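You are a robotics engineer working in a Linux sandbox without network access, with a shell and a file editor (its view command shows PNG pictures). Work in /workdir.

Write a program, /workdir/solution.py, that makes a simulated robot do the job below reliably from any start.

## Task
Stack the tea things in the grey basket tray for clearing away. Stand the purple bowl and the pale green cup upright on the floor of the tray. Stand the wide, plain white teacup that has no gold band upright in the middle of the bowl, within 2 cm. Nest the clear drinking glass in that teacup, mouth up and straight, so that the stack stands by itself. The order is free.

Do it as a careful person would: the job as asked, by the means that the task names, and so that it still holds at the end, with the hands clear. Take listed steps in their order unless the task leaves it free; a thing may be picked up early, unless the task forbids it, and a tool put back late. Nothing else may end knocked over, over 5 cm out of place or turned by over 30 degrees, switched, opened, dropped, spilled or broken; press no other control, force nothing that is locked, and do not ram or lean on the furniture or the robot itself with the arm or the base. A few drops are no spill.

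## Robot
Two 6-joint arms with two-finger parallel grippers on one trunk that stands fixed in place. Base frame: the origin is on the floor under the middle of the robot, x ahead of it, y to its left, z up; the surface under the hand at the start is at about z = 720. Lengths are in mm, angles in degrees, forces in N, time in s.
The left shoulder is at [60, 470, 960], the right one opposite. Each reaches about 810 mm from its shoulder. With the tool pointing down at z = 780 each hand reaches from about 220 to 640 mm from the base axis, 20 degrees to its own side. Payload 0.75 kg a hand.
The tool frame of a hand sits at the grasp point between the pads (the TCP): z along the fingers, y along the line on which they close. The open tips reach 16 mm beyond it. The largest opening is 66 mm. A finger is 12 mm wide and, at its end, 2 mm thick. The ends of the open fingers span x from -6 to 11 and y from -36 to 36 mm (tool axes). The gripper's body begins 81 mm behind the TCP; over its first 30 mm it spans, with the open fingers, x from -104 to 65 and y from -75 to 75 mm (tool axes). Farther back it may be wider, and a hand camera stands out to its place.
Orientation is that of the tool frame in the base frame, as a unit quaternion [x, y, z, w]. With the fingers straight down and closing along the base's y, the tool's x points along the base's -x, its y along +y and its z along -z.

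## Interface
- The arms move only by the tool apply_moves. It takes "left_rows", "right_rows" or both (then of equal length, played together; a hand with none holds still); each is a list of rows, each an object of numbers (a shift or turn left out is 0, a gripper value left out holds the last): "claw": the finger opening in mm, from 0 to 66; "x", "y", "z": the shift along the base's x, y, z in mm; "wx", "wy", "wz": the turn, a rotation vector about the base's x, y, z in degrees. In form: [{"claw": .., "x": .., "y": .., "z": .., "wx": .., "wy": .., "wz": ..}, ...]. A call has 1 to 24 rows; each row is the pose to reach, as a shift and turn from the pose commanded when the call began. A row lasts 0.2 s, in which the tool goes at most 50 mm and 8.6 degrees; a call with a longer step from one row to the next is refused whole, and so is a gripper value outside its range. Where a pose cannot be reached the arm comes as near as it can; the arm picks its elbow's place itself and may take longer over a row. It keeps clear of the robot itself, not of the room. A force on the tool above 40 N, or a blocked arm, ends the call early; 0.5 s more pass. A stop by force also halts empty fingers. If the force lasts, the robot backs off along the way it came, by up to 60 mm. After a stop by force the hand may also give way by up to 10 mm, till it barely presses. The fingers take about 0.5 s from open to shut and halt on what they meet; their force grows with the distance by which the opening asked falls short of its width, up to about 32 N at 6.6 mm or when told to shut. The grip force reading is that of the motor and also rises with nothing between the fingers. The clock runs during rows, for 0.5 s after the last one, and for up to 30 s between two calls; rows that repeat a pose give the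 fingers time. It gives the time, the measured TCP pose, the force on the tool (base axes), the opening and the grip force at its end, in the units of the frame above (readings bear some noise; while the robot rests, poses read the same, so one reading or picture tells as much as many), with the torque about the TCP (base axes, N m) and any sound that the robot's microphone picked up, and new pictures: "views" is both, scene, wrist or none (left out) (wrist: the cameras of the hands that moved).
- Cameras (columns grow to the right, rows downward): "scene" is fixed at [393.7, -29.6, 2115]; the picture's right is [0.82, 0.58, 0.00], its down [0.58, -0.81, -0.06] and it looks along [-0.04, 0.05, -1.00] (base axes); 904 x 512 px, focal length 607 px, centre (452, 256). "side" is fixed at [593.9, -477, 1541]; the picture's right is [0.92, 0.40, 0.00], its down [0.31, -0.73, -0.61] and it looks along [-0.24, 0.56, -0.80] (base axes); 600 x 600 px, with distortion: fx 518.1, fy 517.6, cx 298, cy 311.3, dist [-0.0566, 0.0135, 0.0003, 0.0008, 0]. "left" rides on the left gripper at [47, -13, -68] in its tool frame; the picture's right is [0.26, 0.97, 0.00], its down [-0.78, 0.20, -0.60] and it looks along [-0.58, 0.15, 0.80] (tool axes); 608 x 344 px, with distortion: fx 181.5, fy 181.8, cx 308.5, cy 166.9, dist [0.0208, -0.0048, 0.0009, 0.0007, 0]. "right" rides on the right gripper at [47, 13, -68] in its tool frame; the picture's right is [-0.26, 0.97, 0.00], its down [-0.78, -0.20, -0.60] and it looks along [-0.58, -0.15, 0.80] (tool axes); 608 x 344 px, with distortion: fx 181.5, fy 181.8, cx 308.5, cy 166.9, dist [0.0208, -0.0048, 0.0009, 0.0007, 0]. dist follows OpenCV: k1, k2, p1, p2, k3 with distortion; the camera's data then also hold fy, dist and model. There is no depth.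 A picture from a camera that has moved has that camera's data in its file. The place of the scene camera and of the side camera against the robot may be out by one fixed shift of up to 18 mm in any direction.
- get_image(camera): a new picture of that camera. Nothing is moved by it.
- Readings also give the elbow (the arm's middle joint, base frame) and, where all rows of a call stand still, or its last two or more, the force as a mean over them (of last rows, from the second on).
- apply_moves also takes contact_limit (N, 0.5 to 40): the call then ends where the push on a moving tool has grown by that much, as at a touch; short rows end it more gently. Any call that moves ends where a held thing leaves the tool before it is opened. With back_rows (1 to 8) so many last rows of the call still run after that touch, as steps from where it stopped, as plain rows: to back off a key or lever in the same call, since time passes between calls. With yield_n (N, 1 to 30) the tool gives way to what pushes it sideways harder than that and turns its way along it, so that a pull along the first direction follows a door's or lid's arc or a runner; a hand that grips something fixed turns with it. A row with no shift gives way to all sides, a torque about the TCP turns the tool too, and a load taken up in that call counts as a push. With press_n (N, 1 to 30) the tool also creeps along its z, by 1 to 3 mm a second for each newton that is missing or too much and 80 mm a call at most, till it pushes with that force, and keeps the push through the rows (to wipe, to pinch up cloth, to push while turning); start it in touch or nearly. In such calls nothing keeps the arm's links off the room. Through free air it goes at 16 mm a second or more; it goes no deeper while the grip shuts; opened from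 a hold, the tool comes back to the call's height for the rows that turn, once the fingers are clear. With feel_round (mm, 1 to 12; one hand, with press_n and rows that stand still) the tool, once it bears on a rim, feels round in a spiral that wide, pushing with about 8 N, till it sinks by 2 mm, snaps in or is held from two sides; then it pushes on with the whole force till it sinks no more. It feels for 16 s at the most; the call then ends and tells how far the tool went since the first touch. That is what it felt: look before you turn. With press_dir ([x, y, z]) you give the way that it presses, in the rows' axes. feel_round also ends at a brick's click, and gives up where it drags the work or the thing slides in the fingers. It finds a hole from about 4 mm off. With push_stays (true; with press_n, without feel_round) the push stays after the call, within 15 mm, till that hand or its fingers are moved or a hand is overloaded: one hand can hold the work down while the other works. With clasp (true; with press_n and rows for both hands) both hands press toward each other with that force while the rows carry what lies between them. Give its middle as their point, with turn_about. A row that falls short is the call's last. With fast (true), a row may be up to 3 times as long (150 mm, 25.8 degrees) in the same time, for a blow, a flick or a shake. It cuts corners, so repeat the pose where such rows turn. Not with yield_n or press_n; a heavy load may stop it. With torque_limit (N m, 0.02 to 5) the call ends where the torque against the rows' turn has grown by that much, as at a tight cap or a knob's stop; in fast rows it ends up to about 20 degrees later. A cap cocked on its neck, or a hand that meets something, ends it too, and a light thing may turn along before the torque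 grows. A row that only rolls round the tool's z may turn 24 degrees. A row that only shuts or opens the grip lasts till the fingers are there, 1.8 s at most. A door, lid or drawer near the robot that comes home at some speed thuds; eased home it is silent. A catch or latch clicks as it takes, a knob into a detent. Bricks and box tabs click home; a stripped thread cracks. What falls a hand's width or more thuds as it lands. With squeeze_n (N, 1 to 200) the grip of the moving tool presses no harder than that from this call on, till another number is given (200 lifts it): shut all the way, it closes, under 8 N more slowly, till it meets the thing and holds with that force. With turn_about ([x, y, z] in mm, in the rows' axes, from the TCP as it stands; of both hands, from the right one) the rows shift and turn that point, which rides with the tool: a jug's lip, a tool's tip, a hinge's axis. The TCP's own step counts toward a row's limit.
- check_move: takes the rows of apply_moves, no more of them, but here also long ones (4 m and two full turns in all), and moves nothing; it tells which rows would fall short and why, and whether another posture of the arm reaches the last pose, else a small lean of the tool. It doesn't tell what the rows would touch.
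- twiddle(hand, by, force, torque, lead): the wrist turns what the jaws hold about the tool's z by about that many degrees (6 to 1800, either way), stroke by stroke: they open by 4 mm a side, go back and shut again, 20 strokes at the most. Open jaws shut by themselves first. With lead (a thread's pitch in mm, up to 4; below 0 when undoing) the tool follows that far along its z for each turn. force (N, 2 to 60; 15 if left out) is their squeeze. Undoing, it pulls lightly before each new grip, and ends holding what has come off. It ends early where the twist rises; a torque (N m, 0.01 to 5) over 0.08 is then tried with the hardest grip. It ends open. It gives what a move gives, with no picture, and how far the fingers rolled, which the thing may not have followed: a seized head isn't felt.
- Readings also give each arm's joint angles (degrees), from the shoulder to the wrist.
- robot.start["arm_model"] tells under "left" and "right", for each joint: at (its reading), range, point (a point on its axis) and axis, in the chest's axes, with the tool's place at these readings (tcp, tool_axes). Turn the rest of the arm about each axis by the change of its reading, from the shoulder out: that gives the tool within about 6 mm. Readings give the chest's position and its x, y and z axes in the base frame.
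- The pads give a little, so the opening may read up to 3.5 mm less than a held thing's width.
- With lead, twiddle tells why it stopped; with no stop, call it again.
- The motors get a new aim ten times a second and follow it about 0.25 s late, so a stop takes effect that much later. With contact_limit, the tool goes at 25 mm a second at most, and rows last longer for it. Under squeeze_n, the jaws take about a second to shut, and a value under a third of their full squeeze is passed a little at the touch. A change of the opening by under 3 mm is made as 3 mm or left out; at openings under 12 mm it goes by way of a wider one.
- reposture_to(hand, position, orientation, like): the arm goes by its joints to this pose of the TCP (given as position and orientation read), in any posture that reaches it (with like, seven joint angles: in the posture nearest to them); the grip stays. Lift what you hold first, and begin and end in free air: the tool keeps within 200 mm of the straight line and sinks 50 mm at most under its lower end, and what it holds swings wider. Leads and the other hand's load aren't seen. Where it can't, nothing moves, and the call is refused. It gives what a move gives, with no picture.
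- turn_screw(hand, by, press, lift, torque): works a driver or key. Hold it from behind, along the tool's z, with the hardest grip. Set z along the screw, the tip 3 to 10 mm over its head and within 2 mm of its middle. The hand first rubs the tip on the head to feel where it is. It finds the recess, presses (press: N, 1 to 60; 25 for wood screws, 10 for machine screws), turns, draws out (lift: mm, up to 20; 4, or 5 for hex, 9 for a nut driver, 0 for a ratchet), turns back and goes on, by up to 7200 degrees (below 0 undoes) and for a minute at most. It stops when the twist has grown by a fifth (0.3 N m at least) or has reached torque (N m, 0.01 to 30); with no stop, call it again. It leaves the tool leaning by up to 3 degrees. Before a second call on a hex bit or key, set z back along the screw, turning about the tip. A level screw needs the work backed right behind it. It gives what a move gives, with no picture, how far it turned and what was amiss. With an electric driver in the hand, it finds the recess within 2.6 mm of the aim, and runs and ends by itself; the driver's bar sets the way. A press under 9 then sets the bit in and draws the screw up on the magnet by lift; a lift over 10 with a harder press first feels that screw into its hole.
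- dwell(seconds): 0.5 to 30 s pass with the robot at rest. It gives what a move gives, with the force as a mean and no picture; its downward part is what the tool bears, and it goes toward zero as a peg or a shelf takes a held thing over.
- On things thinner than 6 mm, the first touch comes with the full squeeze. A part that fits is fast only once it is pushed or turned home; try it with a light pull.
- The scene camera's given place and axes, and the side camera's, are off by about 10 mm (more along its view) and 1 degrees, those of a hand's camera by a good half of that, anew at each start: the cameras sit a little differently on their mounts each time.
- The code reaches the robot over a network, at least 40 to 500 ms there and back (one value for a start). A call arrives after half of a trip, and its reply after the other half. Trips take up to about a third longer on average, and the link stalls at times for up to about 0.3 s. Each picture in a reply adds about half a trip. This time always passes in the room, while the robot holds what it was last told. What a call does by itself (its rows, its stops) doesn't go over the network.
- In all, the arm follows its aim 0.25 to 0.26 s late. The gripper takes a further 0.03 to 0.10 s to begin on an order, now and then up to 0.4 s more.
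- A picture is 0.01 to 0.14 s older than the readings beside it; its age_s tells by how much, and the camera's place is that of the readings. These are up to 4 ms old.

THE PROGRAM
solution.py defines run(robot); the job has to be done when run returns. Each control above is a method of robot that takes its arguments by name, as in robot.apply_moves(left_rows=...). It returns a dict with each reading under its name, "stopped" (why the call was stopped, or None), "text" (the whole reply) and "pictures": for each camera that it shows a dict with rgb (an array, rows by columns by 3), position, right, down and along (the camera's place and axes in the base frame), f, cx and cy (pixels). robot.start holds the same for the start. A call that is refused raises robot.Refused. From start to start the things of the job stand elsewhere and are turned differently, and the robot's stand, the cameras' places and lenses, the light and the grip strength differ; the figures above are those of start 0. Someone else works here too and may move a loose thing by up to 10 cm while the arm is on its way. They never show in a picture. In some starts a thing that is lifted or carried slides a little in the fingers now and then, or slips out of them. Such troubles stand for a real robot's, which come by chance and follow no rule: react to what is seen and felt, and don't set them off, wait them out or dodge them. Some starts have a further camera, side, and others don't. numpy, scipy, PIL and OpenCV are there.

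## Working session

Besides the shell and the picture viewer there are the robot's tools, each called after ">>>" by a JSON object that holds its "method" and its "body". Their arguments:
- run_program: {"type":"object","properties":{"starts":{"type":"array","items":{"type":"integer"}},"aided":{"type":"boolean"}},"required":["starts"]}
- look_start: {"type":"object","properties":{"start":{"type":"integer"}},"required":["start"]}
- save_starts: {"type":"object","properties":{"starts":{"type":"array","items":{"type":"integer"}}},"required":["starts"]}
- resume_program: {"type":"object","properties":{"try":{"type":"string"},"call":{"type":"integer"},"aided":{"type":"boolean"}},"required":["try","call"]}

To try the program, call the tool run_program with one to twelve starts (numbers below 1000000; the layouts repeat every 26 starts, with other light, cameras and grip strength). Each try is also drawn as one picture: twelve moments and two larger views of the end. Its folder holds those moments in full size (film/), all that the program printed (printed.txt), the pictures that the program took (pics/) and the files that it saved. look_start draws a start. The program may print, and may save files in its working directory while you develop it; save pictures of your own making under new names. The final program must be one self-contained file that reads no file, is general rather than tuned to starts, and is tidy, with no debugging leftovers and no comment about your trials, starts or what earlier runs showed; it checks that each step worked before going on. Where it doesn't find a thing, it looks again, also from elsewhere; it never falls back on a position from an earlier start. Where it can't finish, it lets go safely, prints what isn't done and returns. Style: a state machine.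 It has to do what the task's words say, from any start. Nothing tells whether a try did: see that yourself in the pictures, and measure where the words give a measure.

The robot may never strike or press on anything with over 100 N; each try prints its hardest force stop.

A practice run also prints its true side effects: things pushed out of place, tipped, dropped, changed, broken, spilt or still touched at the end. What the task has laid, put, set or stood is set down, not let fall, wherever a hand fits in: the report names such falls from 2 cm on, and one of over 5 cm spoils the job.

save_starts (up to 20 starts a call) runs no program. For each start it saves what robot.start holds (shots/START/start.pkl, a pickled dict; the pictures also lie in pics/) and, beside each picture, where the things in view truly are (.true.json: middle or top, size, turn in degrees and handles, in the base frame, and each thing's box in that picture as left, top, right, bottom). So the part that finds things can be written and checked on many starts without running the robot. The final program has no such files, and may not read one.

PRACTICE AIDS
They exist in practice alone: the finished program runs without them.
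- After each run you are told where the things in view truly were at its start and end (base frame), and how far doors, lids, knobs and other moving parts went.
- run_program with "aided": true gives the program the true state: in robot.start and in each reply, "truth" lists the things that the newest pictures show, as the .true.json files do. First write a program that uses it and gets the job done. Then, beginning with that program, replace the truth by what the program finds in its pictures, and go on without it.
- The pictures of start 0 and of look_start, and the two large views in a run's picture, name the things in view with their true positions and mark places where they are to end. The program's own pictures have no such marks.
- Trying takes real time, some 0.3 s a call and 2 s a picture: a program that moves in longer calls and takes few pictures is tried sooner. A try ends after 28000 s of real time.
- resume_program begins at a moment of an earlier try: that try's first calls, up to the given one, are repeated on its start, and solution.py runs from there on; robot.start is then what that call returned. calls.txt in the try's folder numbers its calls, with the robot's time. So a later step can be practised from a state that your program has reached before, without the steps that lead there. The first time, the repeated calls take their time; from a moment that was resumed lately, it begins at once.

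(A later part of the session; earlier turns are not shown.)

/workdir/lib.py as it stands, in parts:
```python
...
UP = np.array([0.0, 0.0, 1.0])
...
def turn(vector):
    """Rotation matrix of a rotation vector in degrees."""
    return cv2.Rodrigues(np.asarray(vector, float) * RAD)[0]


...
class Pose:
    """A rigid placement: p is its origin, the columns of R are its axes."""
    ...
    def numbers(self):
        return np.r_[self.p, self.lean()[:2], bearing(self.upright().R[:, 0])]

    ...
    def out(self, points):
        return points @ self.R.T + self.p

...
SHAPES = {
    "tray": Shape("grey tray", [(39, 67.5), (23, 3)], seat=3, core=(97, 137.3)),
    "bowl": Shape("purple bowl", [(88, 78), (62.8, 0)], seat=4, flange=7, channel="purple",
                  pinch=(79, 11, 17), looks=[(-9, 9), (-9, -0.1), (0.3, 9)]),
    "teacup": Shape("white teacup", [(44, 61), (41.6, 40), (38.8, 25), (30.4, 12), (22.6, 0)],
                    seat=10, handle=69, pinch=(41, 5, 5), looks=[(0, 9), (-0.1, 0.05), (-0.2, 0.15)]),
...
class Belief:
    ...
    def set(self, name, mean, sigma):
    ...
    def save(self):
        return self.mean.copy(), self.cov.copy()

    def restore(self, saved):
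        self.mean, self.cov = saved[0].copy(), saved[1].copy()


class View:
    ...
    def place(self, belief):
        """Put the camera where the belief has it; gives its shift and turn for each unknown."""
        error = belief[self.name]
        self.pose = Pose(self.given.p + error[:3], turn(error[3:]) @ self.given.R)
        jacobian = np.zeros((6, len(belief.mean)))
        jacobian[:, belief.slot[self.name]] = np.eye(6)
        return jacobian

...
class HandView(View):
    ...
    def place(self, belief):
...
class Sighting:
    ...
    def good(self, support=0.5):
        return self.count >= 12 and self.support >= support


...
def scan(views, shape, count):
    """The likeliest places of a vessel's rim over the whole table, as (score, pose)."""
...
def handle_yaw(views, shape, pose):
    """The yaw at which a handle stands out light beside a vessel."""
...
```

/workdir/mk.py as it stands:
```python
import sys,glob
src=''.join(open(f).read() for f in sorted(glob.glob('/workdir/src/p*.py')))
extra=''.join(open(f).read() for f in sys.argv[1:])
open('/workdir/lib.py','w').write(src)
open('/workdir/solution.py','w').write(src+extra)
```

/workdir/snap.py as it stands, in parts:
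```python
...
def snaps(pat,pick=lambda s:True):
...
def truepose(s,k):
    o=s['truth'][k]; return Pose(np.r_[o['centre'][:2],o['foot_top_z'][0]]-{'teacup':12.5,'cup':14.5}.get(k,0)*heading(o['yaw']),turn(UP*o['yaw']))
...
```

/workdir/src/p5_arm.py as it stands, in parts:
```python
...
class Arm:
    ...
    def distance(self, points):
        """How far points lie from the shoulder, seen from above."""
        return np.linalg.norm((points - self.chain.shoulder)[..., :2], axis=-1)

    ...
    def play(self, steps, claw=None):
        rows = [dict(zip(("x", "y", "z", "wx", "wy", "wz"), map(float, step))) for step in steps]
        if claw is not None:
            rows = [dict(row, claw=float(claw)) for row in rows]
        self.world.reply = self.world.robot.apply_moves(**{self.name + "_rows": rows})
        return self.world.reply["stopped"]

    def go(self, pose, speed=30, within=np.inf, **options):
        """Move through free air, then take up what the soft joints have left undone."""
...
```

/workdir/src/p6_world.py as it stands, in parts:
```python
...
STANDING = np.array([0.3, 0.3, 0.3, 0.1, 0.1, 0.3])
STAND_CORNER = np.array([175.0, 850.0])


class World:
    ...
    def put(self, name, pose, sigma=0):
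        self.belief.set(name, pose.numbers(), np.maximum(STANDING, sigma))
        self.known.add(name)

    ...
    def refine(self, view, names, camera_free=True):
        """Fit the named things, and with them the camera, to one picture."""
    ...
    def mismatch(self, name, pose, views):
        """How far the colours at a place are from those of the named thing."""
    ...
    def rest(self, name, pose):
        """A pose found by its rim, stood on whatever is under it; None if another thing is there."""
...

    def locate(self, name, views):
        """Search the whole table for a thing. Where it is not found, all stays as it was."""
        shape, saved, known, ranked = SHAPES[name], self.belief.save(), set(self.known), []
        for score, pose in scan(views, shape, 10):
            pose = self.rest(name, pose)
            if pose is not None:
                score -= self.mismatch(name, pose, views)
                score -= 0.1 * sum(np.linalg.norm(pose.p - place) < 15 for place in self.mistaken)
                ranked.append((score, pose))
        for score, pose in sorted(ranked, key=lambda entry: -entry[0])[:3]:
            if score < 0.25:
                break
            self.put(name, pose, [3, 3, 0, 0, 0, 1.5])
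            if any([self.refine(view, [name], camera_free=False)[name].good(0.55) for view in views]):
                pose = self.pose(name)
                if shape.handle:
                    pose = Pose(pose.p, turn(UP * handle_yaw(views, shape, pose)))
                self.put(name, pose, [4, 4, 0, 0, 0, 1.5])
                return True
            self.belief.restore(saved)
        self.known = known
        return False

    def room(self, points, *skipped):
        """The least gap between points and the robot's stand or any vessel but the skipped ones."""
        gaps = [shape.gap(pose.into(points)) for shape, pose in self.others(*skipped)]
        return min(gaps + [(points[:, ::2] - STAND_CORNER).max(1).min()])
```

View /workdir/v/a.png

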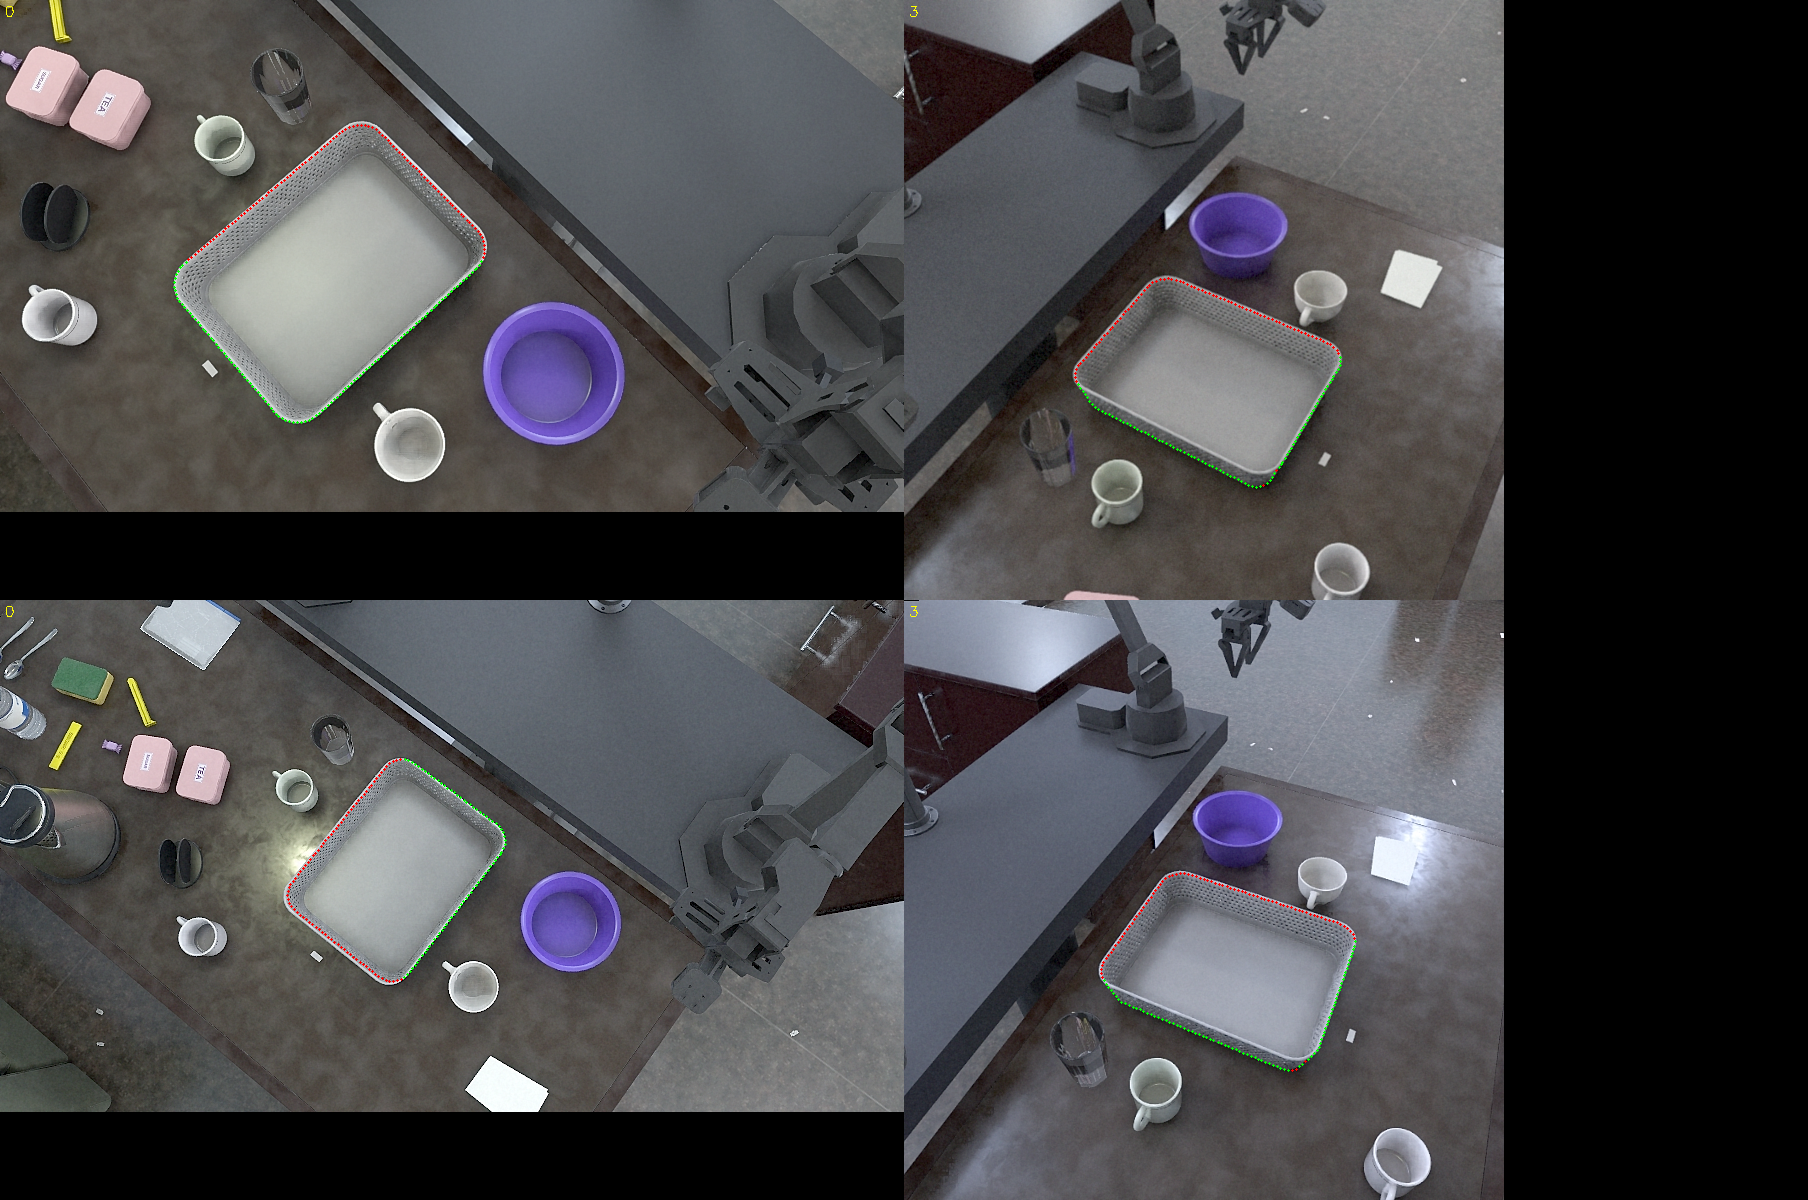

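```bash
cd /workdir && cp -r src old/src_014 && python3 - <<'E'
import re
p='src/p6_world.py'; s=open(p).read()
a=s.index('    def locate(self'); b=s.index('    def room(self')
s=s[:a]+'''    def confirm(self, name, pose, views, sigma):
        """The pose of a thing as fitted from a guess, or None if no picture bears it out."""
        saved, known = self.belief.save(), set(self.known)
        self.put(name, pose, sigma)
        found = any([self.refine(view, [name])[name].good(0.55) for view in views])
        pose, self.known = self.pose(name), known
        self.belief.restore(saved)
        for view in views:
            view.place(self.belief)
        return pose if found else None

    def locate(self, name, views):
        """Search the table within reach for a thing. Where it is not found, all stays as it was."""
        shape, ranked = SHAPES[name], []
        for score, pose in scan(views, shape, 10):
            pose = self.rest(name, pose)
            if pose is not None and min(arm.distance(pose.p) for arm in self.arms.values()) < REACH:
                score -= self.mismatch(name, pose, views)
                score -= 0.1 * sum(np.linalg.norm(pose.p - place) < 15 for place in self.mistaken)
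                ranked.append((score, pose))
        for score, pose in sorted(ranked, key=lambda entry: -entry[0])[:3]:
            pose = self.confirm(name, pose, views, [3, 3, 0, 0, 0, 1.5]) if score > 0.25 else None
            if pose is not None:
                if shape.handle:
                    pose = Pose(pose.p, turn(UP * handle_yaw(views, shape, pose)))
                self.put(name, pose, [4, 4, 0, 0, 0, 1.5])
                return True
        return False

'''+s[b:]
s=s.replace("STAND_CORNER = np.array([175.0, 850.0])\n","STAND_CORNER = np.array([175.0, 850.0])\nREACH = 690.0\n")
open(p,'w').write(s)
p='src/p5_arm.py'; s=open(p).read()
s=s.replace('''        self.world.reply = self.world.robot.apply_moves(**{self.name + "_rows": rows})
        return self.world.reply["stopped"]
''','''        reply = self.world.robot.apply_moves(**{self.name + "_rows": rows})
        self.world.reply = self.world.robot.dwell(seconds=0.5) if reply["stopped"] else reply
        return reply["stopped"]
''')
open(p,'w').write(s)
E
python3 mk.py devtools.py && cat > f1.py <<'E'
from snap import *
for s,w,v in snaps('01[34]',lambda s:s['state']=='survey' and s['camera'] in('scene','side')):
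    r=w.locate('tray',[v]); print(s['run'],s['camera'],r,w.belief['tray']-truepose(s,'tray').numbers())
E
python3 f1.py
```

```text
013_start1 scene True [-19.5 -12.3   0.0  -0.0   0.0 180.2]
013_start3 scene True [ -5.9 -19.8   0.0  -0.0   0.0 180.2]
013_start5 scene True [  2.6  -0.4  -0.0  -0.0   0.0 179.7]
013_start6 scene True [  0.5   9.0  -0.0   0.0   0.0 180.9]
013_start7 scene True [  2.3  -7.7   0.0  -0.0   0.0   0.5]
013_start8 scene True [ -4.4  10.3   0.0   0.0   0.0  -0.1]
013_start8 side True [ 15.5  17.5   0.0   0.0   0.0  -0.2]
014_start26 scene True [ -3.4 -11.6  -0.0  -0.0  -0.0 181.1]
014_start27 scene True [-14.5   5.1   0.0   0.0   0.0 180.7]
014_start27 side True [-17.0   8.9   0.0   0.0   0.0 180.4]
014_start28 scene True [-22.2  10.2   0.0  -0.0   0.0 180.0]
014_start28 side True [  4.9  19.0   0.0   0.0  -0.0 179.1]
014_start29 scene True [  8.9  -7.6   0.0   0.0  -0.0 180.3]
014_start30 scene True [ -3.2  -6.9   0.0  -0.0  -0.0  -0.4]
014_start31 scene True [ -3.2 -15.5   0.0  -0.0  -0.0 179.8]
014_start32 scene True [  0.3 -18.4   0.0   0.0  -0.0 178.7]
014_start33 scene True [-13.1   9.3   0.0   0.0   0.0   0.7]
014_start34 scene True [  2.6  20.0   0.0   0.0  -0.0  -0.6]
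014_start34 side True [ -4.4   7.6  -0.0   0.0   0.0   0.5]
014_start35 scene True [-31.9  -1.4   0.0   0.0   0.0 178.7]
014_start36 scene True [ 17.7  -1.4   0.0  -0.0  -0.0 180.0]
014_start37 scene True [-19.8  -3.0   0.0  -0.0   0.0  -0.7]
```

```bash
cd /workdir && cat > noside.py <<'E'

_run=run
def run(robot):
    robot.start['pictures'].pop('side',None)
    _run(robot)
E
python3 mk.py devtools.py noside.py && python3 -c "import solution"
```

```text
(no output)
```

>>> {"method": "run_program", "body": {"starts": [38,52,53,54,55,56,57,58,59,60,61,62], "aided": true}}

```text
start 38: the program ran to its end; ended at 382 s after 181 calls; force stops 0; side effects: none; picture: runs/015_start38/film.png
truly, at the start (base frame, mm): purple plastic bowl middle [360.0, 211.0, 760.0], turned -89.0 degrees; grey basket tray top [440.0, -50.0, 723.0], turned -90.0 degrees; gold-banded cup middle [435.0, -304.0, 755.0], turned -90.0 degrees; teacup middle [520.0, 178.0, 751.0], turned -90.0 degrees; purple tub top [360.0, 211.0, 724.0], turned -89.0 degrees; drinking glass middle [320.0, -290.0, 774.0], turned -90.0 degrees; teacup top [520.0, 190.0, 727.0], turned -90.0 degrees; grey basket tray middle [440.0, -50.0, 754.0], turned -90.0 degrees
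truly, at the end (base frame, mm): purple plastic bowl middle [373.0, -28.0, 763.0], turned -77.0 degrees; grey basket tray top [440.0, -50.0, 723.0], turned -90.0 degrees; gold-banded cup middle [508.0, -98.0, 758.0], turned 53.0 degrees; teacup middle [369.0, -33.0, 758.0], turned -132.0 degrees; purple tub top [373.0, -28.0, 727.0], turned -77.0 degrees; drinking glass middle [377.0, -24.0, 793.0], turned 27.0 degrees; teacup top [377.0, -24.0, 734.0], turned -132.0 degrees; pink tea box lid middle [520.0, -455.0, 765.0], turned 25.0 degrees; left zip lip middle [231.0, -645.0, 723.0], turned -86.0 degrees; pink tea box middle [520.0, -455.0, 743.0], turned 25.0 degrees; clear zip bag middle [298.0, -700.0, 727.0]; middle zip lip middle [235.0, -705.0, 723.0], turned -86.0 degrees; pink sugar box lid middle [565.0, -550.0, 765.0], turned 28.0 degrees; pink sugar box middle [565.0, -550.0, 743.0], turned 28.0 degrees; right zip lip middle [239.0, -764.0, 723.0], turned -86.0 degrees
truly, parts that move: bag clip arm turns from 0 (shut) to 70 (open) degrees: 0 at the start, 0 to 0 on the way, 0 at the end; bag clip catch turns from 0 (shut) to 35 (open) degrees: -0 at the start, -0 to -0 on the way, -0 at the end; kettle lid turns from 0 (shut) to 82 (open) degrees: -0 at the start, -0 to -0 on the way, -0 at the end
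approach: the pale green cup is not where it was
check: the drinking glass is not where it was
approach: the drinking glass is not where it was
approach: the drinking glass is not where it was
approach: the drinking glass is not where it was

start 52: the program ran to its end; ended at 350 s after 158 calls; force stops 0; side effects: none; picture: runs/015_start52/film.png
truly, at the start (base frame, mm): purple plastic bowl middle [323.0, 320.0, 760.0], turned -24.0 degrees; grey basket tray top [441.0, -38.0, 723.0], turned -91.0 degrees; gold-banded cup middle [435.0, -304.0, 755.0], turned -90.0 degrees; teacup middle [520.0, 178.0, 751.0], turned -90.0 degrees; purple tub top [323.0, 320.0, 724.0], turned -24.0 degrees; drinking glass middle [320.0, -290.0, 774.0], turned -90.0 degrees; teacup top [520.0, 190.0, 727.0], turned -90.0 degrees; grey basket tray middle [441.0, -38.0, 754.0], turned -91.0 degrees
truly, at the end (base frame, mm): purple plastic bowl middle [383.0, -19.0, 763.0], turned 22.0 degrees; grey basket tray top [441.0, -38.0, 723.0], turned -91.0 degrees; gold-banded cup middle [519.0, -97.0, 758.0], turned 1.0 degrees; teacup middle [383.0, -23.0, 758.0], turned 100.0 degrees; purple tub top [383.0, -19.0, 727.0], turned 22.0 degrees; drinking glass middle [385.0, -35.0, 793.0], turned 30.0 degrees; teacup top [386.0, -35.0, 734.0], turned 100.0 degrees; pink tea box lid middle [520.0, -455.0, 765.0], turned 25.0 degrees; left zip lip middle [231.0, -645.0, 723.0], turned -86.0 degrees; pink tea box middle [520.0, -455.0, 743.0], turned 25.0 degrees; clear zip bag middle [298.0, -700.0, 727.0]; middle zip lip middle [235.0, -705.0, 723.0], turned -86.0 degrees; pink sugar box lid middle [565.0, -550.0, 765.0], turned 28.0 degrees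; pink sugar box middle [565.0, -550.0, 743.0], turned 28.0 degrees; right zip lip middle [239.0, -764.0, 723.0], turned -86.0 degrees
truly, parts that move: bag clip arm turns from 0 (shut) to 70 (open) degrees: 0 at the start, 0 to 0 on the way, 0 at the end; bag clip catch turns from 0 (shut) to 35 (open) degrees: -0 at the start, -0 to -0 on the way, -0 at the end
approach: the white teacup is not where it was

start 53: the program ran to its end; ended at 348 s after 143 calls; force stops 0; side effects: none; picture: runs/015_start53/film.png
truly, at the start (base frame, mm): purple plastic bowl middle [329.0, 299.0, 760.0], turned 62.0 degrees; grey basket tray top [440.0, 0.0, 723.0], turned -90.0 degrees; gold-banded cup middle [435.0, -254.0, 755.0], turned -90.0 degrees; teacup middle [520.0, 228.0, 751.0], turned -90.0 degrees; purple tub top [329.0, 299.0, 724.0], turned 62.0 degrees; drinking glass middle [320.0, -240.0, 774.0], turned -90.0 degrees; teacup top [520.0, 240.0, 727.0], turned -90.0 degrees; grey basket tray middle [440.0, 0.0, 754.0], turned -90.0 degrees; small paper scrap middle [654.0, -23.0, 721.0], its own corners [[649.0, -12.0, 721.0], [649.0, -34.0, 721.0], [659.0, -34.0, 721.0], [659.0, -12.0, 720.0]], 100% lying open; paper napkin middle [627.0, 403.0, 725.0], its own corners [[582.0, 457.0, 724.0], [599.0, 340.0, 725.0], [672.0, 350.0, 725.0], [656.0, 467.0, 725.0]], 100% lying open; paper napkin middle [630.0, 407.0, 724.0], its own corners [[587.0, 461.0, 724.0], [599.0, 344.0, 724.0], [673.0, 352.0, 724.0], [661.0, 469.0, 724.0]], 100% lying open; paper napkin middle [636.0, 399.0, 724.0], its own corners [[600.0, 458.0, 724.0], [599.0, 340.0, 724.0], [673.0, 340.0, 724.0], [674.0, 458.0, 724.0]], 100% lying open; pink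 tea box lid middle [520.0, -405.0, 765.0], turned 25.0 degrees
truly, at the end (base frame, mm): purple plastic bowl middle [375.0, -2.0, 763.0], turned 104.0 degrees; grey basket tray top [440.0, 0.0, 723.0], turned -90.0 degrees; gold-banded cup middle [528.0, -55.0, 758.0], turned 15.0 degrees; teacup middle [373.0, -8.0, 758.0], turned -117.0 degrees; purple tub top [375.0, -2.0, 727.0], turned 104.0 degrees; drinking glass middle [378.0, 3.0, 793.0], turned 53.0 degrees; teacup top [378.0, 2.0, 734.0], turned -117.0 degrees; left zip lip middle [231.0, -595.0, 723.0], turned -86.0 degrees; pink tea box lid middle [520.0, -405.0, 765.0], turned 25.0 degrees; clear zip bag middle [298.0, -650.0, 727.0]; middle zip lip middle [235.0, -655.0, 723.0], turned -86.0 degrees; pink tea box middle [520.0, -405.0, 743.0], turned 25.0 degrees; pink sugar box lid middle [565.0, -500.0, 765.0], turned 28.0 degrees; bag clip catch middle [505.0, -572.0, 725.0], turned to -0.0 degrees (shut 0.0, open 35.0); bag clip arm middle [482.0, -614.0, 725.0], turned to 0.0 degrees (shut 0.0, open 70.0); right zip lip middle [239.0, -714.0, 723.0], turned -86.0 degrees
truly, parts that move: bag clip catch turns from 0 (shut) to 35 (open) degrees: -0 at the start, -0 to -0 on the way, -0 at the end; bag clip arm turns from 0 (shut) to 70 (open) degrees: 0 at the start, 0 to 0 on the way, 0 at the end

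start 54: the program ran to its end; ended at 278 s after 142 calls; force stops 0; side effects: none; picture: runs/015_start54/film.png
truly, at the start (base frame, mm): purple plastic bowl middle [325.0, 306.0, 760.0], turned -28.0 degrees; grey basket tray top [440.0, 0.0, 723.0], turned -90.0 degrees; gold-banded cup middle [435.0, -254.0, 755.0], turned -90.0 degrees; teacup middle [520.0, 228.0, 751.0], turned -90.0 degrees; purple tub top [325.0, 306.0, 724.0], turned -28.0 degrees; drinking glass middle [320.0, -240.0, 774.0], turned -90.0 degrees; teacup top [520.0, 240.0, 727.0], turned -90.0 degrees; grey basket tray middle [440.0, 0.0, 754.0], turned -90.0 degrees; paper napkin middle [627.0, 403.0, 725.0], its own corners [[582.0, 457.0, 724.0], [599.0, 340.0, 725.0], [672.0, 350.0, 725.0], [656.0, 467.0, 725.0]], 100% lying open; paper napkin middle [630.0, 407.0, 724.0], its own corners [[587.0, 461.0, 724.0], [599.0, 344.0, 724.0], [673.0, 352.0, 724.0], [661.0, 469.0, 724.0]], 100% lying open; paper napkin middle [636.0, 399.0, 724.0], its own corners [[600.0, 458.0, 724.0], [599.0, 340.0, 724.0], [673.0, 340.0, 724.0], [674.0, 458.0, 724.0]], 100% lying open
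truly, at the end (base frame, mm): purple plastic bowl middle [375.0, -3.0, 763.0], turned 19.0 degrees; grey basket tray top [440.0, 0.0, 723.0], turned -90.0 degrees; gold-banded cup middle [530.0, -53.0, 758.0], turned 16.0 degrees; teacup middle [370.0, -14.0, 758.0], turned -115.0 degrees; purple tub top [375.0, -3.0, 727.0], turned 19.0 degrees; drinking glass middle [375.0, -2.0, 793.0], turned 49.0 degrees; teacup top [375.0, -3.0, 734.0], turned -115.0 degrees; left zip lip middle [231.0, -595.0, 723.0], turned -86.0 degrees; pink tea box lid middle [520.0, -405.0, 765.0], turned 25.0 degrees; clear zip bag middle [298.0, -650.0, 727.0]; middle zip lip middle [235.0, -655.0, 723.0], turned -86.0 degrees; pink tea box middle [520.0, -405.0, 743.0], turned 25.0 degrees; pink sugar box lid middle [565.0, -500.0, 765.0], turned 28.0 degrees; bag clip catch middle [505.0, -572.0, 725.0], turned to -0.0 degrees (shut 0.0, open 35.0); bag clip arm middle [482.0, -614.0, 725.0], turned to 0.0 degrees (shut 0.0, open 70.0); right zip lip middle [239.0, -714.0, 723.0], turned -86.0 degrees
truly, parts that move: bag clip catch turns from 0 (shut) to 35 (open) degrees: -0 at the start, -0 to -0 on the way, -0 at the end; bag clip arm turns from 0 (shut) to 70 (open) degrees: 0 at the start, 0 to 0 on the way, 0 at the end

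start 55: the program ran to its end; ended at 268 s after 141 calls; force stops 0; side effects: none; picture: runs/015_start55/film.png
truly, at the start (base frame, mm): purple plastic bowl middle [340.0, 277.0, 760.0], turned -121.0 degrees; grey basket tray top [376.0, -15.0, 723.0], turned -94.0 degrees; gold-banded cup middle [435.0, -254.0, 755.0], turned -90.0 degrees; teacup middle [520.0, 228.0, 751.0], turned -90.0 degrees; purple tub top [340.0, 277.0, 724.0], turned -121.0 degrees; drinking glass middle [320.0, -240.0, 774.0], turned -90.0 degrees; teacup top [520.0, 240.0, 727.0], turned -90.0 degrees; grey basket tray middle [376.0, -15.0, 754.0], turned -94.0 degrees; small paper scrap middle [654.0, -23.0, 721.0], its own corners [[649.0, -12.0, 721.0], [649.0, -34.0, 721.0], [659.0, -34.0, 721.0], [659.0, -12.0, 720.0]], 100% lying open; pink tea box lid middle [520.0, -405.0, 765.0], turned 25.0 degrees; pink tea box middle [520.0, -405.0, 743.0], turned 25.0 degrees
truly, at the end (base frame, mm): purple plastic bowl middle [304.0, 8.0, 763.0], turned -104.0 degrees; grey basket tray top [376.0, -15.0, 723.0], turned -94.0 degrees; gold-banded cup middle [447.0, -77.0, 758.0], turned 2.0 degrees; teacup middle [301.0, 0.0, 758.0], turned -104.0 degrees; purple tub top [304.0, 8.0, 727.0], turned -104.0 degrees; drinking glass middle [305.0, 11.0, 793.0], turned -2.0 degrees; teacup top [304.0, 12.0, 734.0], turned -104.0 degrees; left zip lip middle [231.0, -595.0, 723.0], turned -86.0 degrees; clear zip bag middle [298.0, -650.0, 727.0]; pink tea box lid middle [520.0, -405.0, 765.0], turned 25.0 degrees; middle zip lip middle [235.0, -655.0, 723.0], turned -86.0 degrees; pink tea box middle [520.0, -405.0, 743.0], turned 25.0 degrees; pink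 sugar box lid middle [565.0, -500.0, 765.0], turned 28.0 degrees; bag clip catch middle [505.0, -572.0, 725.0], turned to -0.0 degrees (shut 0.0, open 35.0); right zip lip middle [239.0, -714.0, 723.0], turned -86.0 degrees; bag clip arm middle [482.0, -614.0, 725.0], turned to 0.0 degrees (shut 0.0, open 70.0)
truly, parts that move: bag clip catch turns from 0 (shut) to 35 (open) degrees: -0 at the start, -0 to -0 on the way, -0 at the end; bag clip arm turns from 0 (shut) to 70 (open) degrees: 0 at the start, 0 to 0 on the way, 0 at the end

start 56: the program ran to its end; ended at 55 s after 20 calls; force stops 0; side effects: none; picture: runs/015_start56/film.png
truly, at the start (base frame, mm): purple plastic bowl middle [314.0, 345.0, 760.0], turned -143.0 degrees; grey basket tray top [413.0, -83.0, 723.0], turned 82.0 degrees; gold-banded cup middle [435.0, -304.0, 755.0], turned -90.0 degrees; teacup middle [520.0, 178.0, 751.0], turned -90.0 degrees; purple tub top [314.0, 345.0, 724.0], turned -143.0 degrees; drinking glass middle [320.0, -290.0, 774.0], turned -90.0 degrees; teacup top [520.0, 190.0, 727.0], turned -90.0 degrees; grey basket tray middle [413.0, -83.0, 754.0], turned 82.0 degrees; small paper scrap middle [654.0, -73.0, 721.0], its own corners [[649.0, -62.0, 721.0], [649.0, -84.0, 721.0], [659.0, -84.0, 721.0], [659.0, -62.0, 720.0]], 100% lying open; paper napkin middle [627.0, 354.0, 725.0], its own corners [[582.0, 407.0, 724.0], [599.0, 290.0, 725.0], [672.0, 300.0, 725.0], [656.0, 417.0, 725.0]], 100% lying open; paper napkin middle [630.0, 357.0, 724.0], its own corners [[587.0, 412.0, 724.0], [599.0, 294.0, 724.0], [673.0, 302.0, 724.0], [660.0, 419.0, 724.0]], 100% lying open; paper napkin middle [636.0, 349.0, 724.0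], its own corners [[599.0, 408.0, 724.0], [599.0, 290.0, 724.0], [673.0, 290.0, 724.0], [673.0, 408.0, 724.0]], 100% lying open
truly, at the end (base frame, mm): purple plastic bowl middle [314.0, 345.0, 760.0], turned -143.0 degrees; grey basket tray top [413.0, -83.0, 723.0], turned 82.0 degrees; gold-banded cup middle [435.0, -304.0, 755.0], turned -90.0 degrees; teacup middle [520.0, 178.0, 751.0], turned -90.0 degrees; purple tub top [314.0, 345.0, 724.0], turned -143.0 degrees; drinking glass middle [320.0, -290.0, 774.0], turned -90.0 degrees; teacup top [520.0, 190.0, 727.0], turned -90.0 degrees; grey basket tray middle [413.0, -83.0, 754.0], turned 82.0 degrees; small paper scrap middle [654.0, -73.0, 721.0], its own corners [[649.0, -62.0, 721.0], [649.0, -84.0, 721.0], [659.0, -84.0, 721.0], [659.0, -62.0, 720.0]], 100% lying open; pink tea box lid middle [520.0, -455.0, 765.0], turned 25.0 degrees; left zip lip middle [231.0, -645.0, 723.0], turned -86.0 degrees; pink tea box middle [520.0, -455.0, 743.0], turned 25.0 degrees; clear zip bag middle [298.0, -700.0, 727.0]; middle zip lip middle [235.0, -705.0, 723.0], turned -86.0 degrees; pink sugar box lid middle [565.0, -550.0, 765.0], turned 28.0 degrees; bag clip catch middle [505.0, -622.0, 725.0], turned to -0.0 degrees (shut 0.0, open 35.0)
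truly, parts that move: bag clip catch turns from 0 (shut) to 35 (open) degrees: -0 at the start, -0 to -0 on the way, -0 at the end; bag clip arm turns from 0 (shut) to 70 (open) degrees: 0 at the start, 0 to 0 on the way, 0 at the end
calibrate: row 11 steps farther than a row can; nothing moved
calibrate: row 11 steps farther than a row can; nothing moved
survey: a pose is out of the left arm's reach
survey: a pose is out of the left arm's reach
survey: a pose is out of the left arm's reach
survey: a pose is out of the left arm's reach
survey: a pose is out of the left arm's reach
survey: a pose is out of the left arm's reach
survey: a pose is out of the left arm's reach
survey: a pose is out of the left arm's reach
survey: a pose is out of the left arm's reach
survey: a pose is out of the left arm's reach
survey: a pose is out of the left arm's reach
survey: a pose is out of the left arm's reach
survey: a pose is out of the left arm's reach
survey: a pose is out of the left arm's reach
survey: a pose is out of the left arm's reach
survey: a pose is out of the left arm's reach
survey: a pose is out of the left arm's reach
survey: a pose is out of the left arm's reach
survey: a pose is out of the left arm's reach
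survey: a pose is out of the left arm's reach
survey: a pose is out of the left arm's reach
survey: a pose is out of the left arm's reach
survey: a pose is out of the left arm's reach
survey: a pose is out of the left arm's reach
survey: a pose is out of the left arm's reach
survey: a pose is out of the left arm's reach
survey: a pose is out of the left arm's reach
survey: a pose is out of the left arm's reach
give_up: a pose is out of the left arm's reach
Not done: the purple bowl does not stand in the grey tray.
Not done: the pale green cup does not stand in the grey tray.
Not done: the white teacup does not stand in the purple bowl.
Not done: the drinking glass does not stand in the white teacup.

start 57: the program ran to its end; ended at 321 s after 156 calls; force stops 0; side effects: none; picture: runs/015_start57/film.png
truly, at the start (base frame, mm): purple plastic bowl middle [324.0, 354.0, 760.0], turned 135.0 degrees; grey basket tray top [448.0, -22.0, 723.0], turned -79.0 degrees; gold-banded cup middle [435.0, -254.0, 755.0], turned -90.0 degrees; teacup middle [520.0, 228.0, 751.0], turned -90.0 degrees; purple tub top [324.0, 354.0, 724.0], turned 135.0 degrees; drinking glass middle [320.0, -240.0, 774.0], turned -90.0 degrees; teacup top [520.0, 240.0, 727.0], turned -90.0 degrees; grey basket tray middle [448.0, -22.0, 754.0], turned -79.0 degrees; paper napkin middle [627.0, 404.0, 725.0], its own corners [[582.0, 457.0, 724.0], [599.0, 340.0, 725.0], [672.0, 350.0, 725.0], [656.0, 467.0, 725.0]], 100% lying open; paper napkin middle [630.0, 407.0, 724.0], its own corners [[587.0, 462.0, 724.0], [599.0, 344.0, 724.0], [673.0, 352.0, 724.0], [660.0, 469.0, 724.0]], 100% lying open; paper napkin middle [636.0, 399.0, 724.0], its own corners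 [[599.0, 458.0, 724.0], [599.0, 340.0, 724.0], [673.0, 340.0, 724.0], [673.0, 458.0, 724.0]], 100% lying open; small paper scrap middle [654.0, -23.0, 721.0], its own corners [[649.0, -12.0, 721.0], [649.0, -34.0, 721.0], [659.0, -34.0, 721.0], [659.0, -12.0, 720.0]], 100% lying open; pink tea box lid middle [520.0, -405.0, 765.0], turned 25.0 degrees; pink tea box middle [520.0, -405.0, 743.0], turned 25.0 degrees
truly, at the end (base frame, mm): purple plastic bowl middle [378.0, -14.0, 763.0], turned 150.0 degrees; grey basket tray top [448.0, -22.0, 723.0], turned -79.0 degrees; gold-banded cup middle [527.0, -65.0, 758.0], turned 20.0 degrees; teacup middle [373.0, -19.0, 758.0], turned -122.0 degrees; purple tub top [378.0, -14.0, 727.0], turned 150.0 degrees; drinking glass middle [379.0, -9.0, 793.0], turned 33.0 degrees; teacup top [379.0, -9.0, 734.0], turned -122.0 degrees; left zip lip middle [231.0, -595.0, 723.0], turned -86.0 degrees; pink tea box lid middle [520.0, -405.0, 765.0], turned 25.0 degrees; clear zip bag middle [298.0, -650.0, 727.0]; middle zip lip middle [235.0, -655.0, 723.0], turned -86.0 degrees; pink tea box middle [520.0, -405.0, 743.0], turned 25.0 degrees; pink sugar box lid middle [565.0, -500.0, 765.0], turned 28.0 degrees; bag clip catch middle [505.0, -572.0, 725.0], turned to -0.0 degrees (shut 0.0, open 35.0); bag clip arm middle [482.0, -613.0, 725.0], turned to 0.0 degrees (shut 0.0, open 70.0); right zip lip middle [239.0, -714.0, 723.0], turned -86.0 degrees
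truly, parts that move: bag clip catch turns from 0 (shut) to 35 (open) degrees: -0 at the start, -0 to -0 on the way, -0 at the end; bag clip arm turns from 0 (shut) to 70 (open) degrees: 0 at the start, 0 to 0 on the way, 0 at the end
approach: the purple bowl is not where it was

start 58: the program ran to its end; ended at 319 s after 148 calls; force stops 0; side effects: none; picture: runs/015_start58/film.png
truly, at the start (base frame, mm): purple plastic bowl middle [340.0, 282.0, 760.0], turned 152.0 degrees; grey basket tray top [467.0, -19.0, 723.0], turned -91.0 degrees; gold-banded cup middle [435.0, -254.0, 755.0], turned -90.0 degrees; teacup middle [520.0, 228.0, 751.0], turned -90.0 degrees; purple tub top [340.0, 282.0, 724.0], turned 152.0 degrees; drinking glass middle [320.0, -240.0, 774.0], turned -90.0 degrees; teacup top [520.0, 240.0, 727.0], turned -90.0 degrees; grey basket tray middle [467.0, -19.0, 754.0], turned -91.0 degrees; small paper scrap middle [654.0, -23.0, 721.0], its own corners [[649.0, -12.0, 721.0], [649.0, -34.0, 721.0], [659.0, -34.0, 721.0], [659.0, -12.0, 720.0]], 100% lying open; pink tea box lid middle [520.0, -405.0, 765.0], turned 25.0 degrees; paper napkin middle [627.0, 404.0, 725.0], its own corners [[582.0, 457.0, 724.0], [599.0, 340.0, 725.0], [672.0, 350.0, 725.0], [656.0, 467.0, 725.0]], 100% lying open; paper napkin middle [636.0, 399.0, 724.0], its own corners [[599.0, 458.0, 724.0], [599.0, 340.0, 724.0], [673.0, 340.0, 724.0], [673.0, 458.0, 724.0]], 100% lying open; paper napkin middle [630.0, 407.0, 724.0], its own corners [[587.0, 462.0, 724.0], [599.0, 344.0, 724.0], [673.0, 352.0, 724.0], [660.0, 469.0, 724.0]], 100% lying open; pink tea box middle [520.0, -405.0, 743.0], turned 25.0 degrees
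truly, at the end (base frame, mm): purple plastic bowl middle [405.0, -2.0, 763.0], turned 179.0 degrees; grey basket tray top [467.0, -19.0, 723.0], turned -91.0 degrees; gold-banded cup middle [540.0, -94.0, 758.0], turned -1.0 degrees; teacup middle [401.0, -10.0, 758.0], turned -132.0 degrees; purple tub top [405.0, -2.0, 727.0], turned 179.0 degrees; drinking glass middle [409.0, 0.0, 793.0], turned 59.0 degrees; teacup top [409.0, -1.0, 734.0], turned -132.0 degrees; left zip lip middle [231.0, -595.0, 723.0], turned -86.0 degrees; clear zip bag middle [298.0, -650.0, 727.0]; pink tea box lid middle [520.0, -405.0, 765.0], turned 25.0 degrees; middle zip lip middle [235.0, -655.0, 723.0], turned -86.0 degrees; pink tea box middle [520.0, -405.0, 743.0], turned 25.0 degrees; pink sugar box lid middle [565.0, -500.0, 765.0], turned 28.0 degrees; right zip lip middle [239.0, -714.0, 723.0], turned -86.0 degrees; bag clip arm middle [482.0, -613.0, 725.0], turned to 0.0 degrees (shut 0.0, open 70.0); yellow bag clip middle [483.0, -619.0, 725.0], turned 62.0 degrees
truly, parts that move: bag clip catch turns from 0 (shut) to 35 (open) degrees: -0 at the start, -0 to -0 on the way, -0 at the end; bag clip arm turns from 0 (shut) to 70 (open) degrees: 0 at the start, 0 to 0 on the way, 0 at the end

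start 59: the program ran to its end; ended at 323 s after 160 calls; force stops 0; side effects: none; picture: runs/015_start59/film.png
truly, at the start (base frame, mm): purple plastic bowl middle [319.0, 280.0, 760.0], turned -168.0 degrees; grey basket tray top [453.0, -52.0, 723.0], turned 93.0 degrees; gold-banded cup middle [435.0, -304.0, 755.0], turned -90.0 degrees; teacup middle [520.0, 178.0, 751.0], turned -90.0 degrees; purple tub top [319.0, 280.0, 724.0], turned -168.0 degrees; drinking glass middle [320.0, -290.0, 774.0], turned -90.0 degrees; teacup top [520.0, 190.0, 727.0], turned -90.0 degrees; grey basket tray middle [453.0, -52.0, 754.0], turned 93.0 degrees
truly, at the end (base frame, mm): purple plastic bowl middle [388.0, -27.0, 763.0], turned 59.0 degrees; grey basket tray top [453.0, -52.0, 723.0], turned 93.0 degrees; gold-banded cup middle [530.0, -107.0, 758.0], turned 2.0 degrees; teacup middle [386.0, -32.0, 758.0], turned -137.0 degrees; purple tub top [388.0, -27.0, 727.0], turned 59.0 degrees; drinking glass middle [395.0, -24.0, 793.0], turned 147.0 degrees; teacup top [395.0, -24.0, 734.0], turned -137.0 degrees; pink tea box lid middle [520.0, -455.0, 765.0], turned 25.0 degrees; left zip lip middle [231.0, -645.0, 723.0], turned -86.0 degrees; pink tea box middle [520.0, -455.0, 743.0], turned 25.0 degrees; clear zip bag middle [298.0, -700.0, 727.0]; middle zip lip middle [235.0, -705.0, 723.0], turned -86.0 degrees; pink sugar box lid middle [565.0, -550.0, 765.0], turned 28.0 degrees; bag clip catch middle [505.0, -622.0, 725.0], turned to -0.0 degrees (shut 0.0, open 35.0); bag clip arm middle [482.0, -664.0, 725.0], turned to 0.0 degrees (shut 0.0, open 70.0); pink sugar box middle [565.0, -550.0, 743.0], turned 28.0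 degrees
truly, parts that move: bag clip catch turns from 0 (shut) to 35 (open) degrees: -0 at the start, -0 to -0 on the way, -0 at the end; bag clip arm turns from 0 (shut) to 70 (open) degrees: 0 at the start, 0 to 0 on the way, 0 at the end
carry: the right arm was stopped: stopped in row 8 (right hand): the held thing left the tool; the commanded pose is now the measured one

start 60: the program ran to its end; ended at 389 s after 169 calls; force stops 0; side effects: teacup tipped; teacup was dropped, not set down; teacup was let fall 7 cm into its place; picture: runs/015_start60/film.png
truly, at the start (base frame, mm): purple plastic bowl middle [364.0, 344.0, 760.0], turned 4.0 degrees; grey basket tray top [400.0, 2.0, 723.0], turned 88.0 degrees; gold-banded cup middle [435.0, -254.0, 755.0], turned -90.0 degrees; teacup middle [520.0, 228.0, 751.0], turned -90.0 degrees; purple tub top [364.0, 344.0, 724.0], turned 4.0 degrees; drinking glass middle [320.0, -240.0, 774.0], turned -90.0 degrees; teacup top [520.0, 240.0, 727.0], turned -90.0 degrees; grey basket tray middle [400.0, 2.0, 754.0], turned 88.0 degrees; paper napkin middle [627.0, 404.0, 725.0], its own corners [[582.0, 457.0, 724.0], [599.0, 340.0, 725.0], [672.0, 350.0, 725.0], [656.0, 467.0, 725.0]], 100% lying open; paper napkin middle [630.0, 407.0, 724.0], its own corners [[587.0, 462.0, 724.0], [599.0, 344.0, 724.0], [673.0, 352.0, 724.0], [660.0, 469.0, 724.0]], 100% lying open; paper napkin middle [636.0, 399.0, 724.0], its own corners [[599.0, 458.0, 724.0], [599.0, 340.0, 724.0], [673.0, 340.0, 724.0], [673.0, 458.0, 724.0]], 100% lying open
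truly, at the end (base frame, mm): purple plastic bowl middle [342.0, 3.0, 763.0], turned 5.0 degrees; grey basket tray top [401.0, 2.0, 723.0], turned 88.0 degrees; gold-banded cup middle [491.0, -55.0, 758.0], turned 16.0 degrees; teacup middle [505.0, 183.0, 749.0], turned -73.0 degrees; purple tub top [342.0, 3.0, 727.0], turned 5.0 degrees; drinking glass middle [320.0, -240.0, 774.0], turned -90.0 degrees; teacup top [482.0, 194.0, 742.0], turned -73.0 degrees; left zip lip middle [231.0, -595.0, 723.0], turned -86.0 degrees; clear zip bag middle [298.0, -650.0, 727.0]; pink tea box lid middle [520.0, -405.0, 765.0], turned 25.0 degrees; middle zip lip middle [235.0, -655.0, 723.0], turned -86.0 degrees; pink tea box middle [520.0, -405.0, 743.0], turned 25.0 degrees; pink sugar box lid middle [565.0, -500.0, 765.0], turned 28.0 degrees; right zip lip middle [239.0, -714.0, 723.0], turned -86.0 degrees; bag clip arm middle [482.0, -613.0, 725.0], turned to 0.0 degrees (shut 0.0, open 70.0); yellow bag clip middle [483.0, -619.0, 725.0], turned 62.0 degrees
truly, parts that move: bag clip arm turns from 0 (shut) to 70 (open) degrees: 0 at the start, 0 to 0 on the way, 0 at the end; bag clip catch turns from 0 (shut) to 35 (open) degrees: -0 at the start, -0 to -0 on the way, -0 at the end; kettle lid turns from 0 (shut) to 82 (open) degrees: -0 at the start, -0 to -0 on the way, -0 at the end
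carry: the left arm was stopped: stopped in row 11 (left hand): the held thing left the tool; the commanded pose is now the measured one
approach: the white teacup is not where it was
approach: the white teacup is not where it was
approach: the white teacup is not where it was
approach: the white teacup is not where it was
approach: the white teacup is not where it was
seek: the white teacup is nowhere to be seen
Not done: the white teacup does not stand in the purple bowl.
Not done: the drinking glass does not stand in the white teacup.

start 61: the program ran to its end; ended at 313 s after 150 calls; force stops 0; side effects: none; picture: runs/015_start61/film.png
truly, at the start (base frame, mm): purple plastic bowl middle [321.0, 372.0, 760.0], turned 56.0 degrees; grey basket tray top [460.0, -11.0, 723.0], turned -90.0 degrees; gold-banded cup middle [435.0, -254.0, 755.0], turned -90.0 degrees; teacup middle [520.0, 228.0, 751.0], turned -90.0 degrees; purple tub top [321.0, 372.0, 724.0], turned 56.0 degrees; drinking glass middle [320.0, -240.0, 774.0], turned -90.0 degrees; teacup top [520.0, 240.0, 727.0], turned -90.0 degrees; grey basket tray middle [460.0, -11.0, 754.0], turned -90.0 degrees; paper napkin middle [627.0, 403.0, 725.0], its own corners [[582.0, 457.0, 724.0], [599.0, 340.0, 725.0], [672.0, 350.0, 725.0], [656.0, 467.0, 725.0]], 100% lying open; paper napkin middle [630.0, 407.0, 724.0], its own corners [[587.0, 461.0, 724.0], [599.0, 344.0, 724.0], [673.0, 352.0, 724.0], [661.0, 469.0, 724.0]], 100% lying open; paper napkin middle [636.0, 399.0, 724.0], its own corners [[600.0, 458.0, 724.0], [599.0, 340.0, 724.0], [673.0, 340.0, 724.0], [674.0, 458.0, 724.0]], 100% lying open; small paper scrap middle [654.0, -23.0, 721.0], its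 own corners [[649.0, -12.0, 721.0], [649.0, -34.0, 721.0], [659.0, -34.0, 721.0], [659.0, -12.0, 720.0]], 100% lying open; pink tea box lid middle [520.0, -405.0, 765.0], turned 25.0 degrees
truly, at the end (base frame, mm): purple plastic bowl middle [394.0, -1.0, 763.0], turned 118.0 degrees; grey basket tray top [460.0, -11.0, 723.0], turned -90.0 degrees; gold-banded cup middle [532.0, -69.0, 758.0], turned 24.0 degrees; teacup middle [392.0, -7.0, 758.0], turned -118.0 degrees; purple tub top [394.0, -1.0, 727.0], turned 118.0 degrees; drinking glass middle [397.0, 3.0, 793.0], turned 42.0 degrees; teacup top [397.0, 3.0, 734.0], turned -118.0 degrees; left zip lip middle [231.0, -595.0, 723.0], turned -86.0 degrees; clear zip bag middle [298.0, -650.0, 727.0]; pink tea box lid middle [520.0, -405.0, 765.0], turned 25.0 degrees; middle zip lip middle [235.0, -655.0, 723.0], turned -86.0 degrees; pink tea box middle [520.0, -405.0, 743.0], turned 25.0 degrees; pink sugar box lid middle [565.0, -500.0, 765.0], turned 28.0 degrees; right zip lip middle [239.0, -714.0, 723.0], turned -86.0 degrees; bag clip arm middle [482.0, -614.0, 725.0], turned to 0.0 degrees (shut 0.0, open 70.0); yellow bag clip middle [483.0, -619.0, 725.0], turned 62.0 degrees
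truly, parts that move: bag clip arm turns from 0 (shut) to 70 (open) degrees: 0 at the start, 0 to 0 on the way, 0 at the end; bag clip catch turns from 0 (shut) to 35 (open) degrees: -0 at the start, -0 to -0 on the way, -0 at the end

start 62: the program ran to its end; ended at 301 s after 150 calls; force stops 0; side effects: none; picture: runs/015_start62/film.png
truly, at the start (base frame, mm): purple plastic bowl middle [338.0, 367.0, 760.0], turned 134.0 degrees; grey basket tray top [417.0, -38.0, 723.0], turned -92.0 degrees; gold-banded cup middle [435.0, -254.0, 755.0], turned -90.0 degrees; teacup middle [520.0, 228.0, 751.0], turned -90.0 degrees; purple tub top [338.0, 367.0, 724.0], turned 134.0 degrees; drinking glass middle [320.0, -240.0, 774.0], turned -90.0 degrees; teacup top [520.0, 240.0, 727.0], turned -90.0 degrees; grey basket tray middle [417.0, -38.0, 754.0], turned -92.0 degrees; small paper scrap middle [654.0, -23.0, 721.0], its own corners [[649.0, -12.0, 721.0], [649.0, -34.0, 721.0], [659.0, -34.0, 721.0], [659.0, -12.0, 720.0]], 100% lying open; paper napkin middle [627.0, 403.0, 725.0], its own corners [[582.0, 457.0, 724.0], [599.0, 340.0, 725.0], [672.0, 350.0, 725.0], [656.0, 467.0, 725.0]], 100% lying open; paper napkin middle [630.0, 407.0, 724.0], its own corners [[587.0, 461.0, 724.0], [599.0, 344.0, 724.0], [673.0, 352.0, 724.0], [661.0, 469.0, 724.0]], 100% lying open; paper napkin middle [636.0, 399.0, 724.0], its own corners [[600.0, 458.0, 724.0], [599.0, 340.0, 724.0], [673.0, 340.0, 724.0], [674.0, 458.0, 724.0]], 100% lying open; pink tea box lid middle [520.0, -405.0, 765.0], turned 25.0 degrees
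truly, at the end (base frame, mm): purple plastic bowl middle [358.0, -12.0, 763.0], turned 163.0 degrees; grey basket tray top [417.0, -38.0, 723.0], turned -92.0 degrees; gold-banded cup middle [496.0, -103.0, 758.0], turned -20.0 degrees; teacup middle [357.0, -19.0, 758.0], turned -118.0 degrees; purple tub top [358.0, -12.0, 727.0], turned 163.0 degrees; drinking glass middle [363.0, -8.0, 793.0], turned 27.0 degrees; teacup top [363.0, -9.0, 734.0], turned -118.0 degrees; left zip lip middle [231.0, -595.0, 723.0], turned -86.0 degrees; clear zip bag middle [298.0, -650.0, 727.0]; pink tea box lid middle [520.0, -405.0, 765.0], turned 25.0 degrees; middle zip lip middle [235.0, -655.0, 723.0], turned -86.0 degrees; pink tea box middle [520.0, -405.0, 743.0], turned 25.0 degrees; pink sugar box lid middle [565.0, -500.0, 765.0], turned 28.0 degrees; right zip lip middle [239.0, -714.0, 723.0], turned -86.0 degrees; bag clip arm middle [482.0, -614.0, 725.0], turned to 0.0 degrees (shut 0.0, open 70.0); yellow bag clip middle [483.0, -619.0, 725.0], turned 62.0 degrees
truly, parts that move: bag clip arm turns from 0 (shut) to 70 (open) degrees: 0 at the start, 0 to 0 on the way, 0 at the end; bag clip catch turns from 0 (shut) to 35 (open) degrees: -0 at the start, -0 to -0 on the way, -0 at the end
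approach: the pale green cup is not where it was
```

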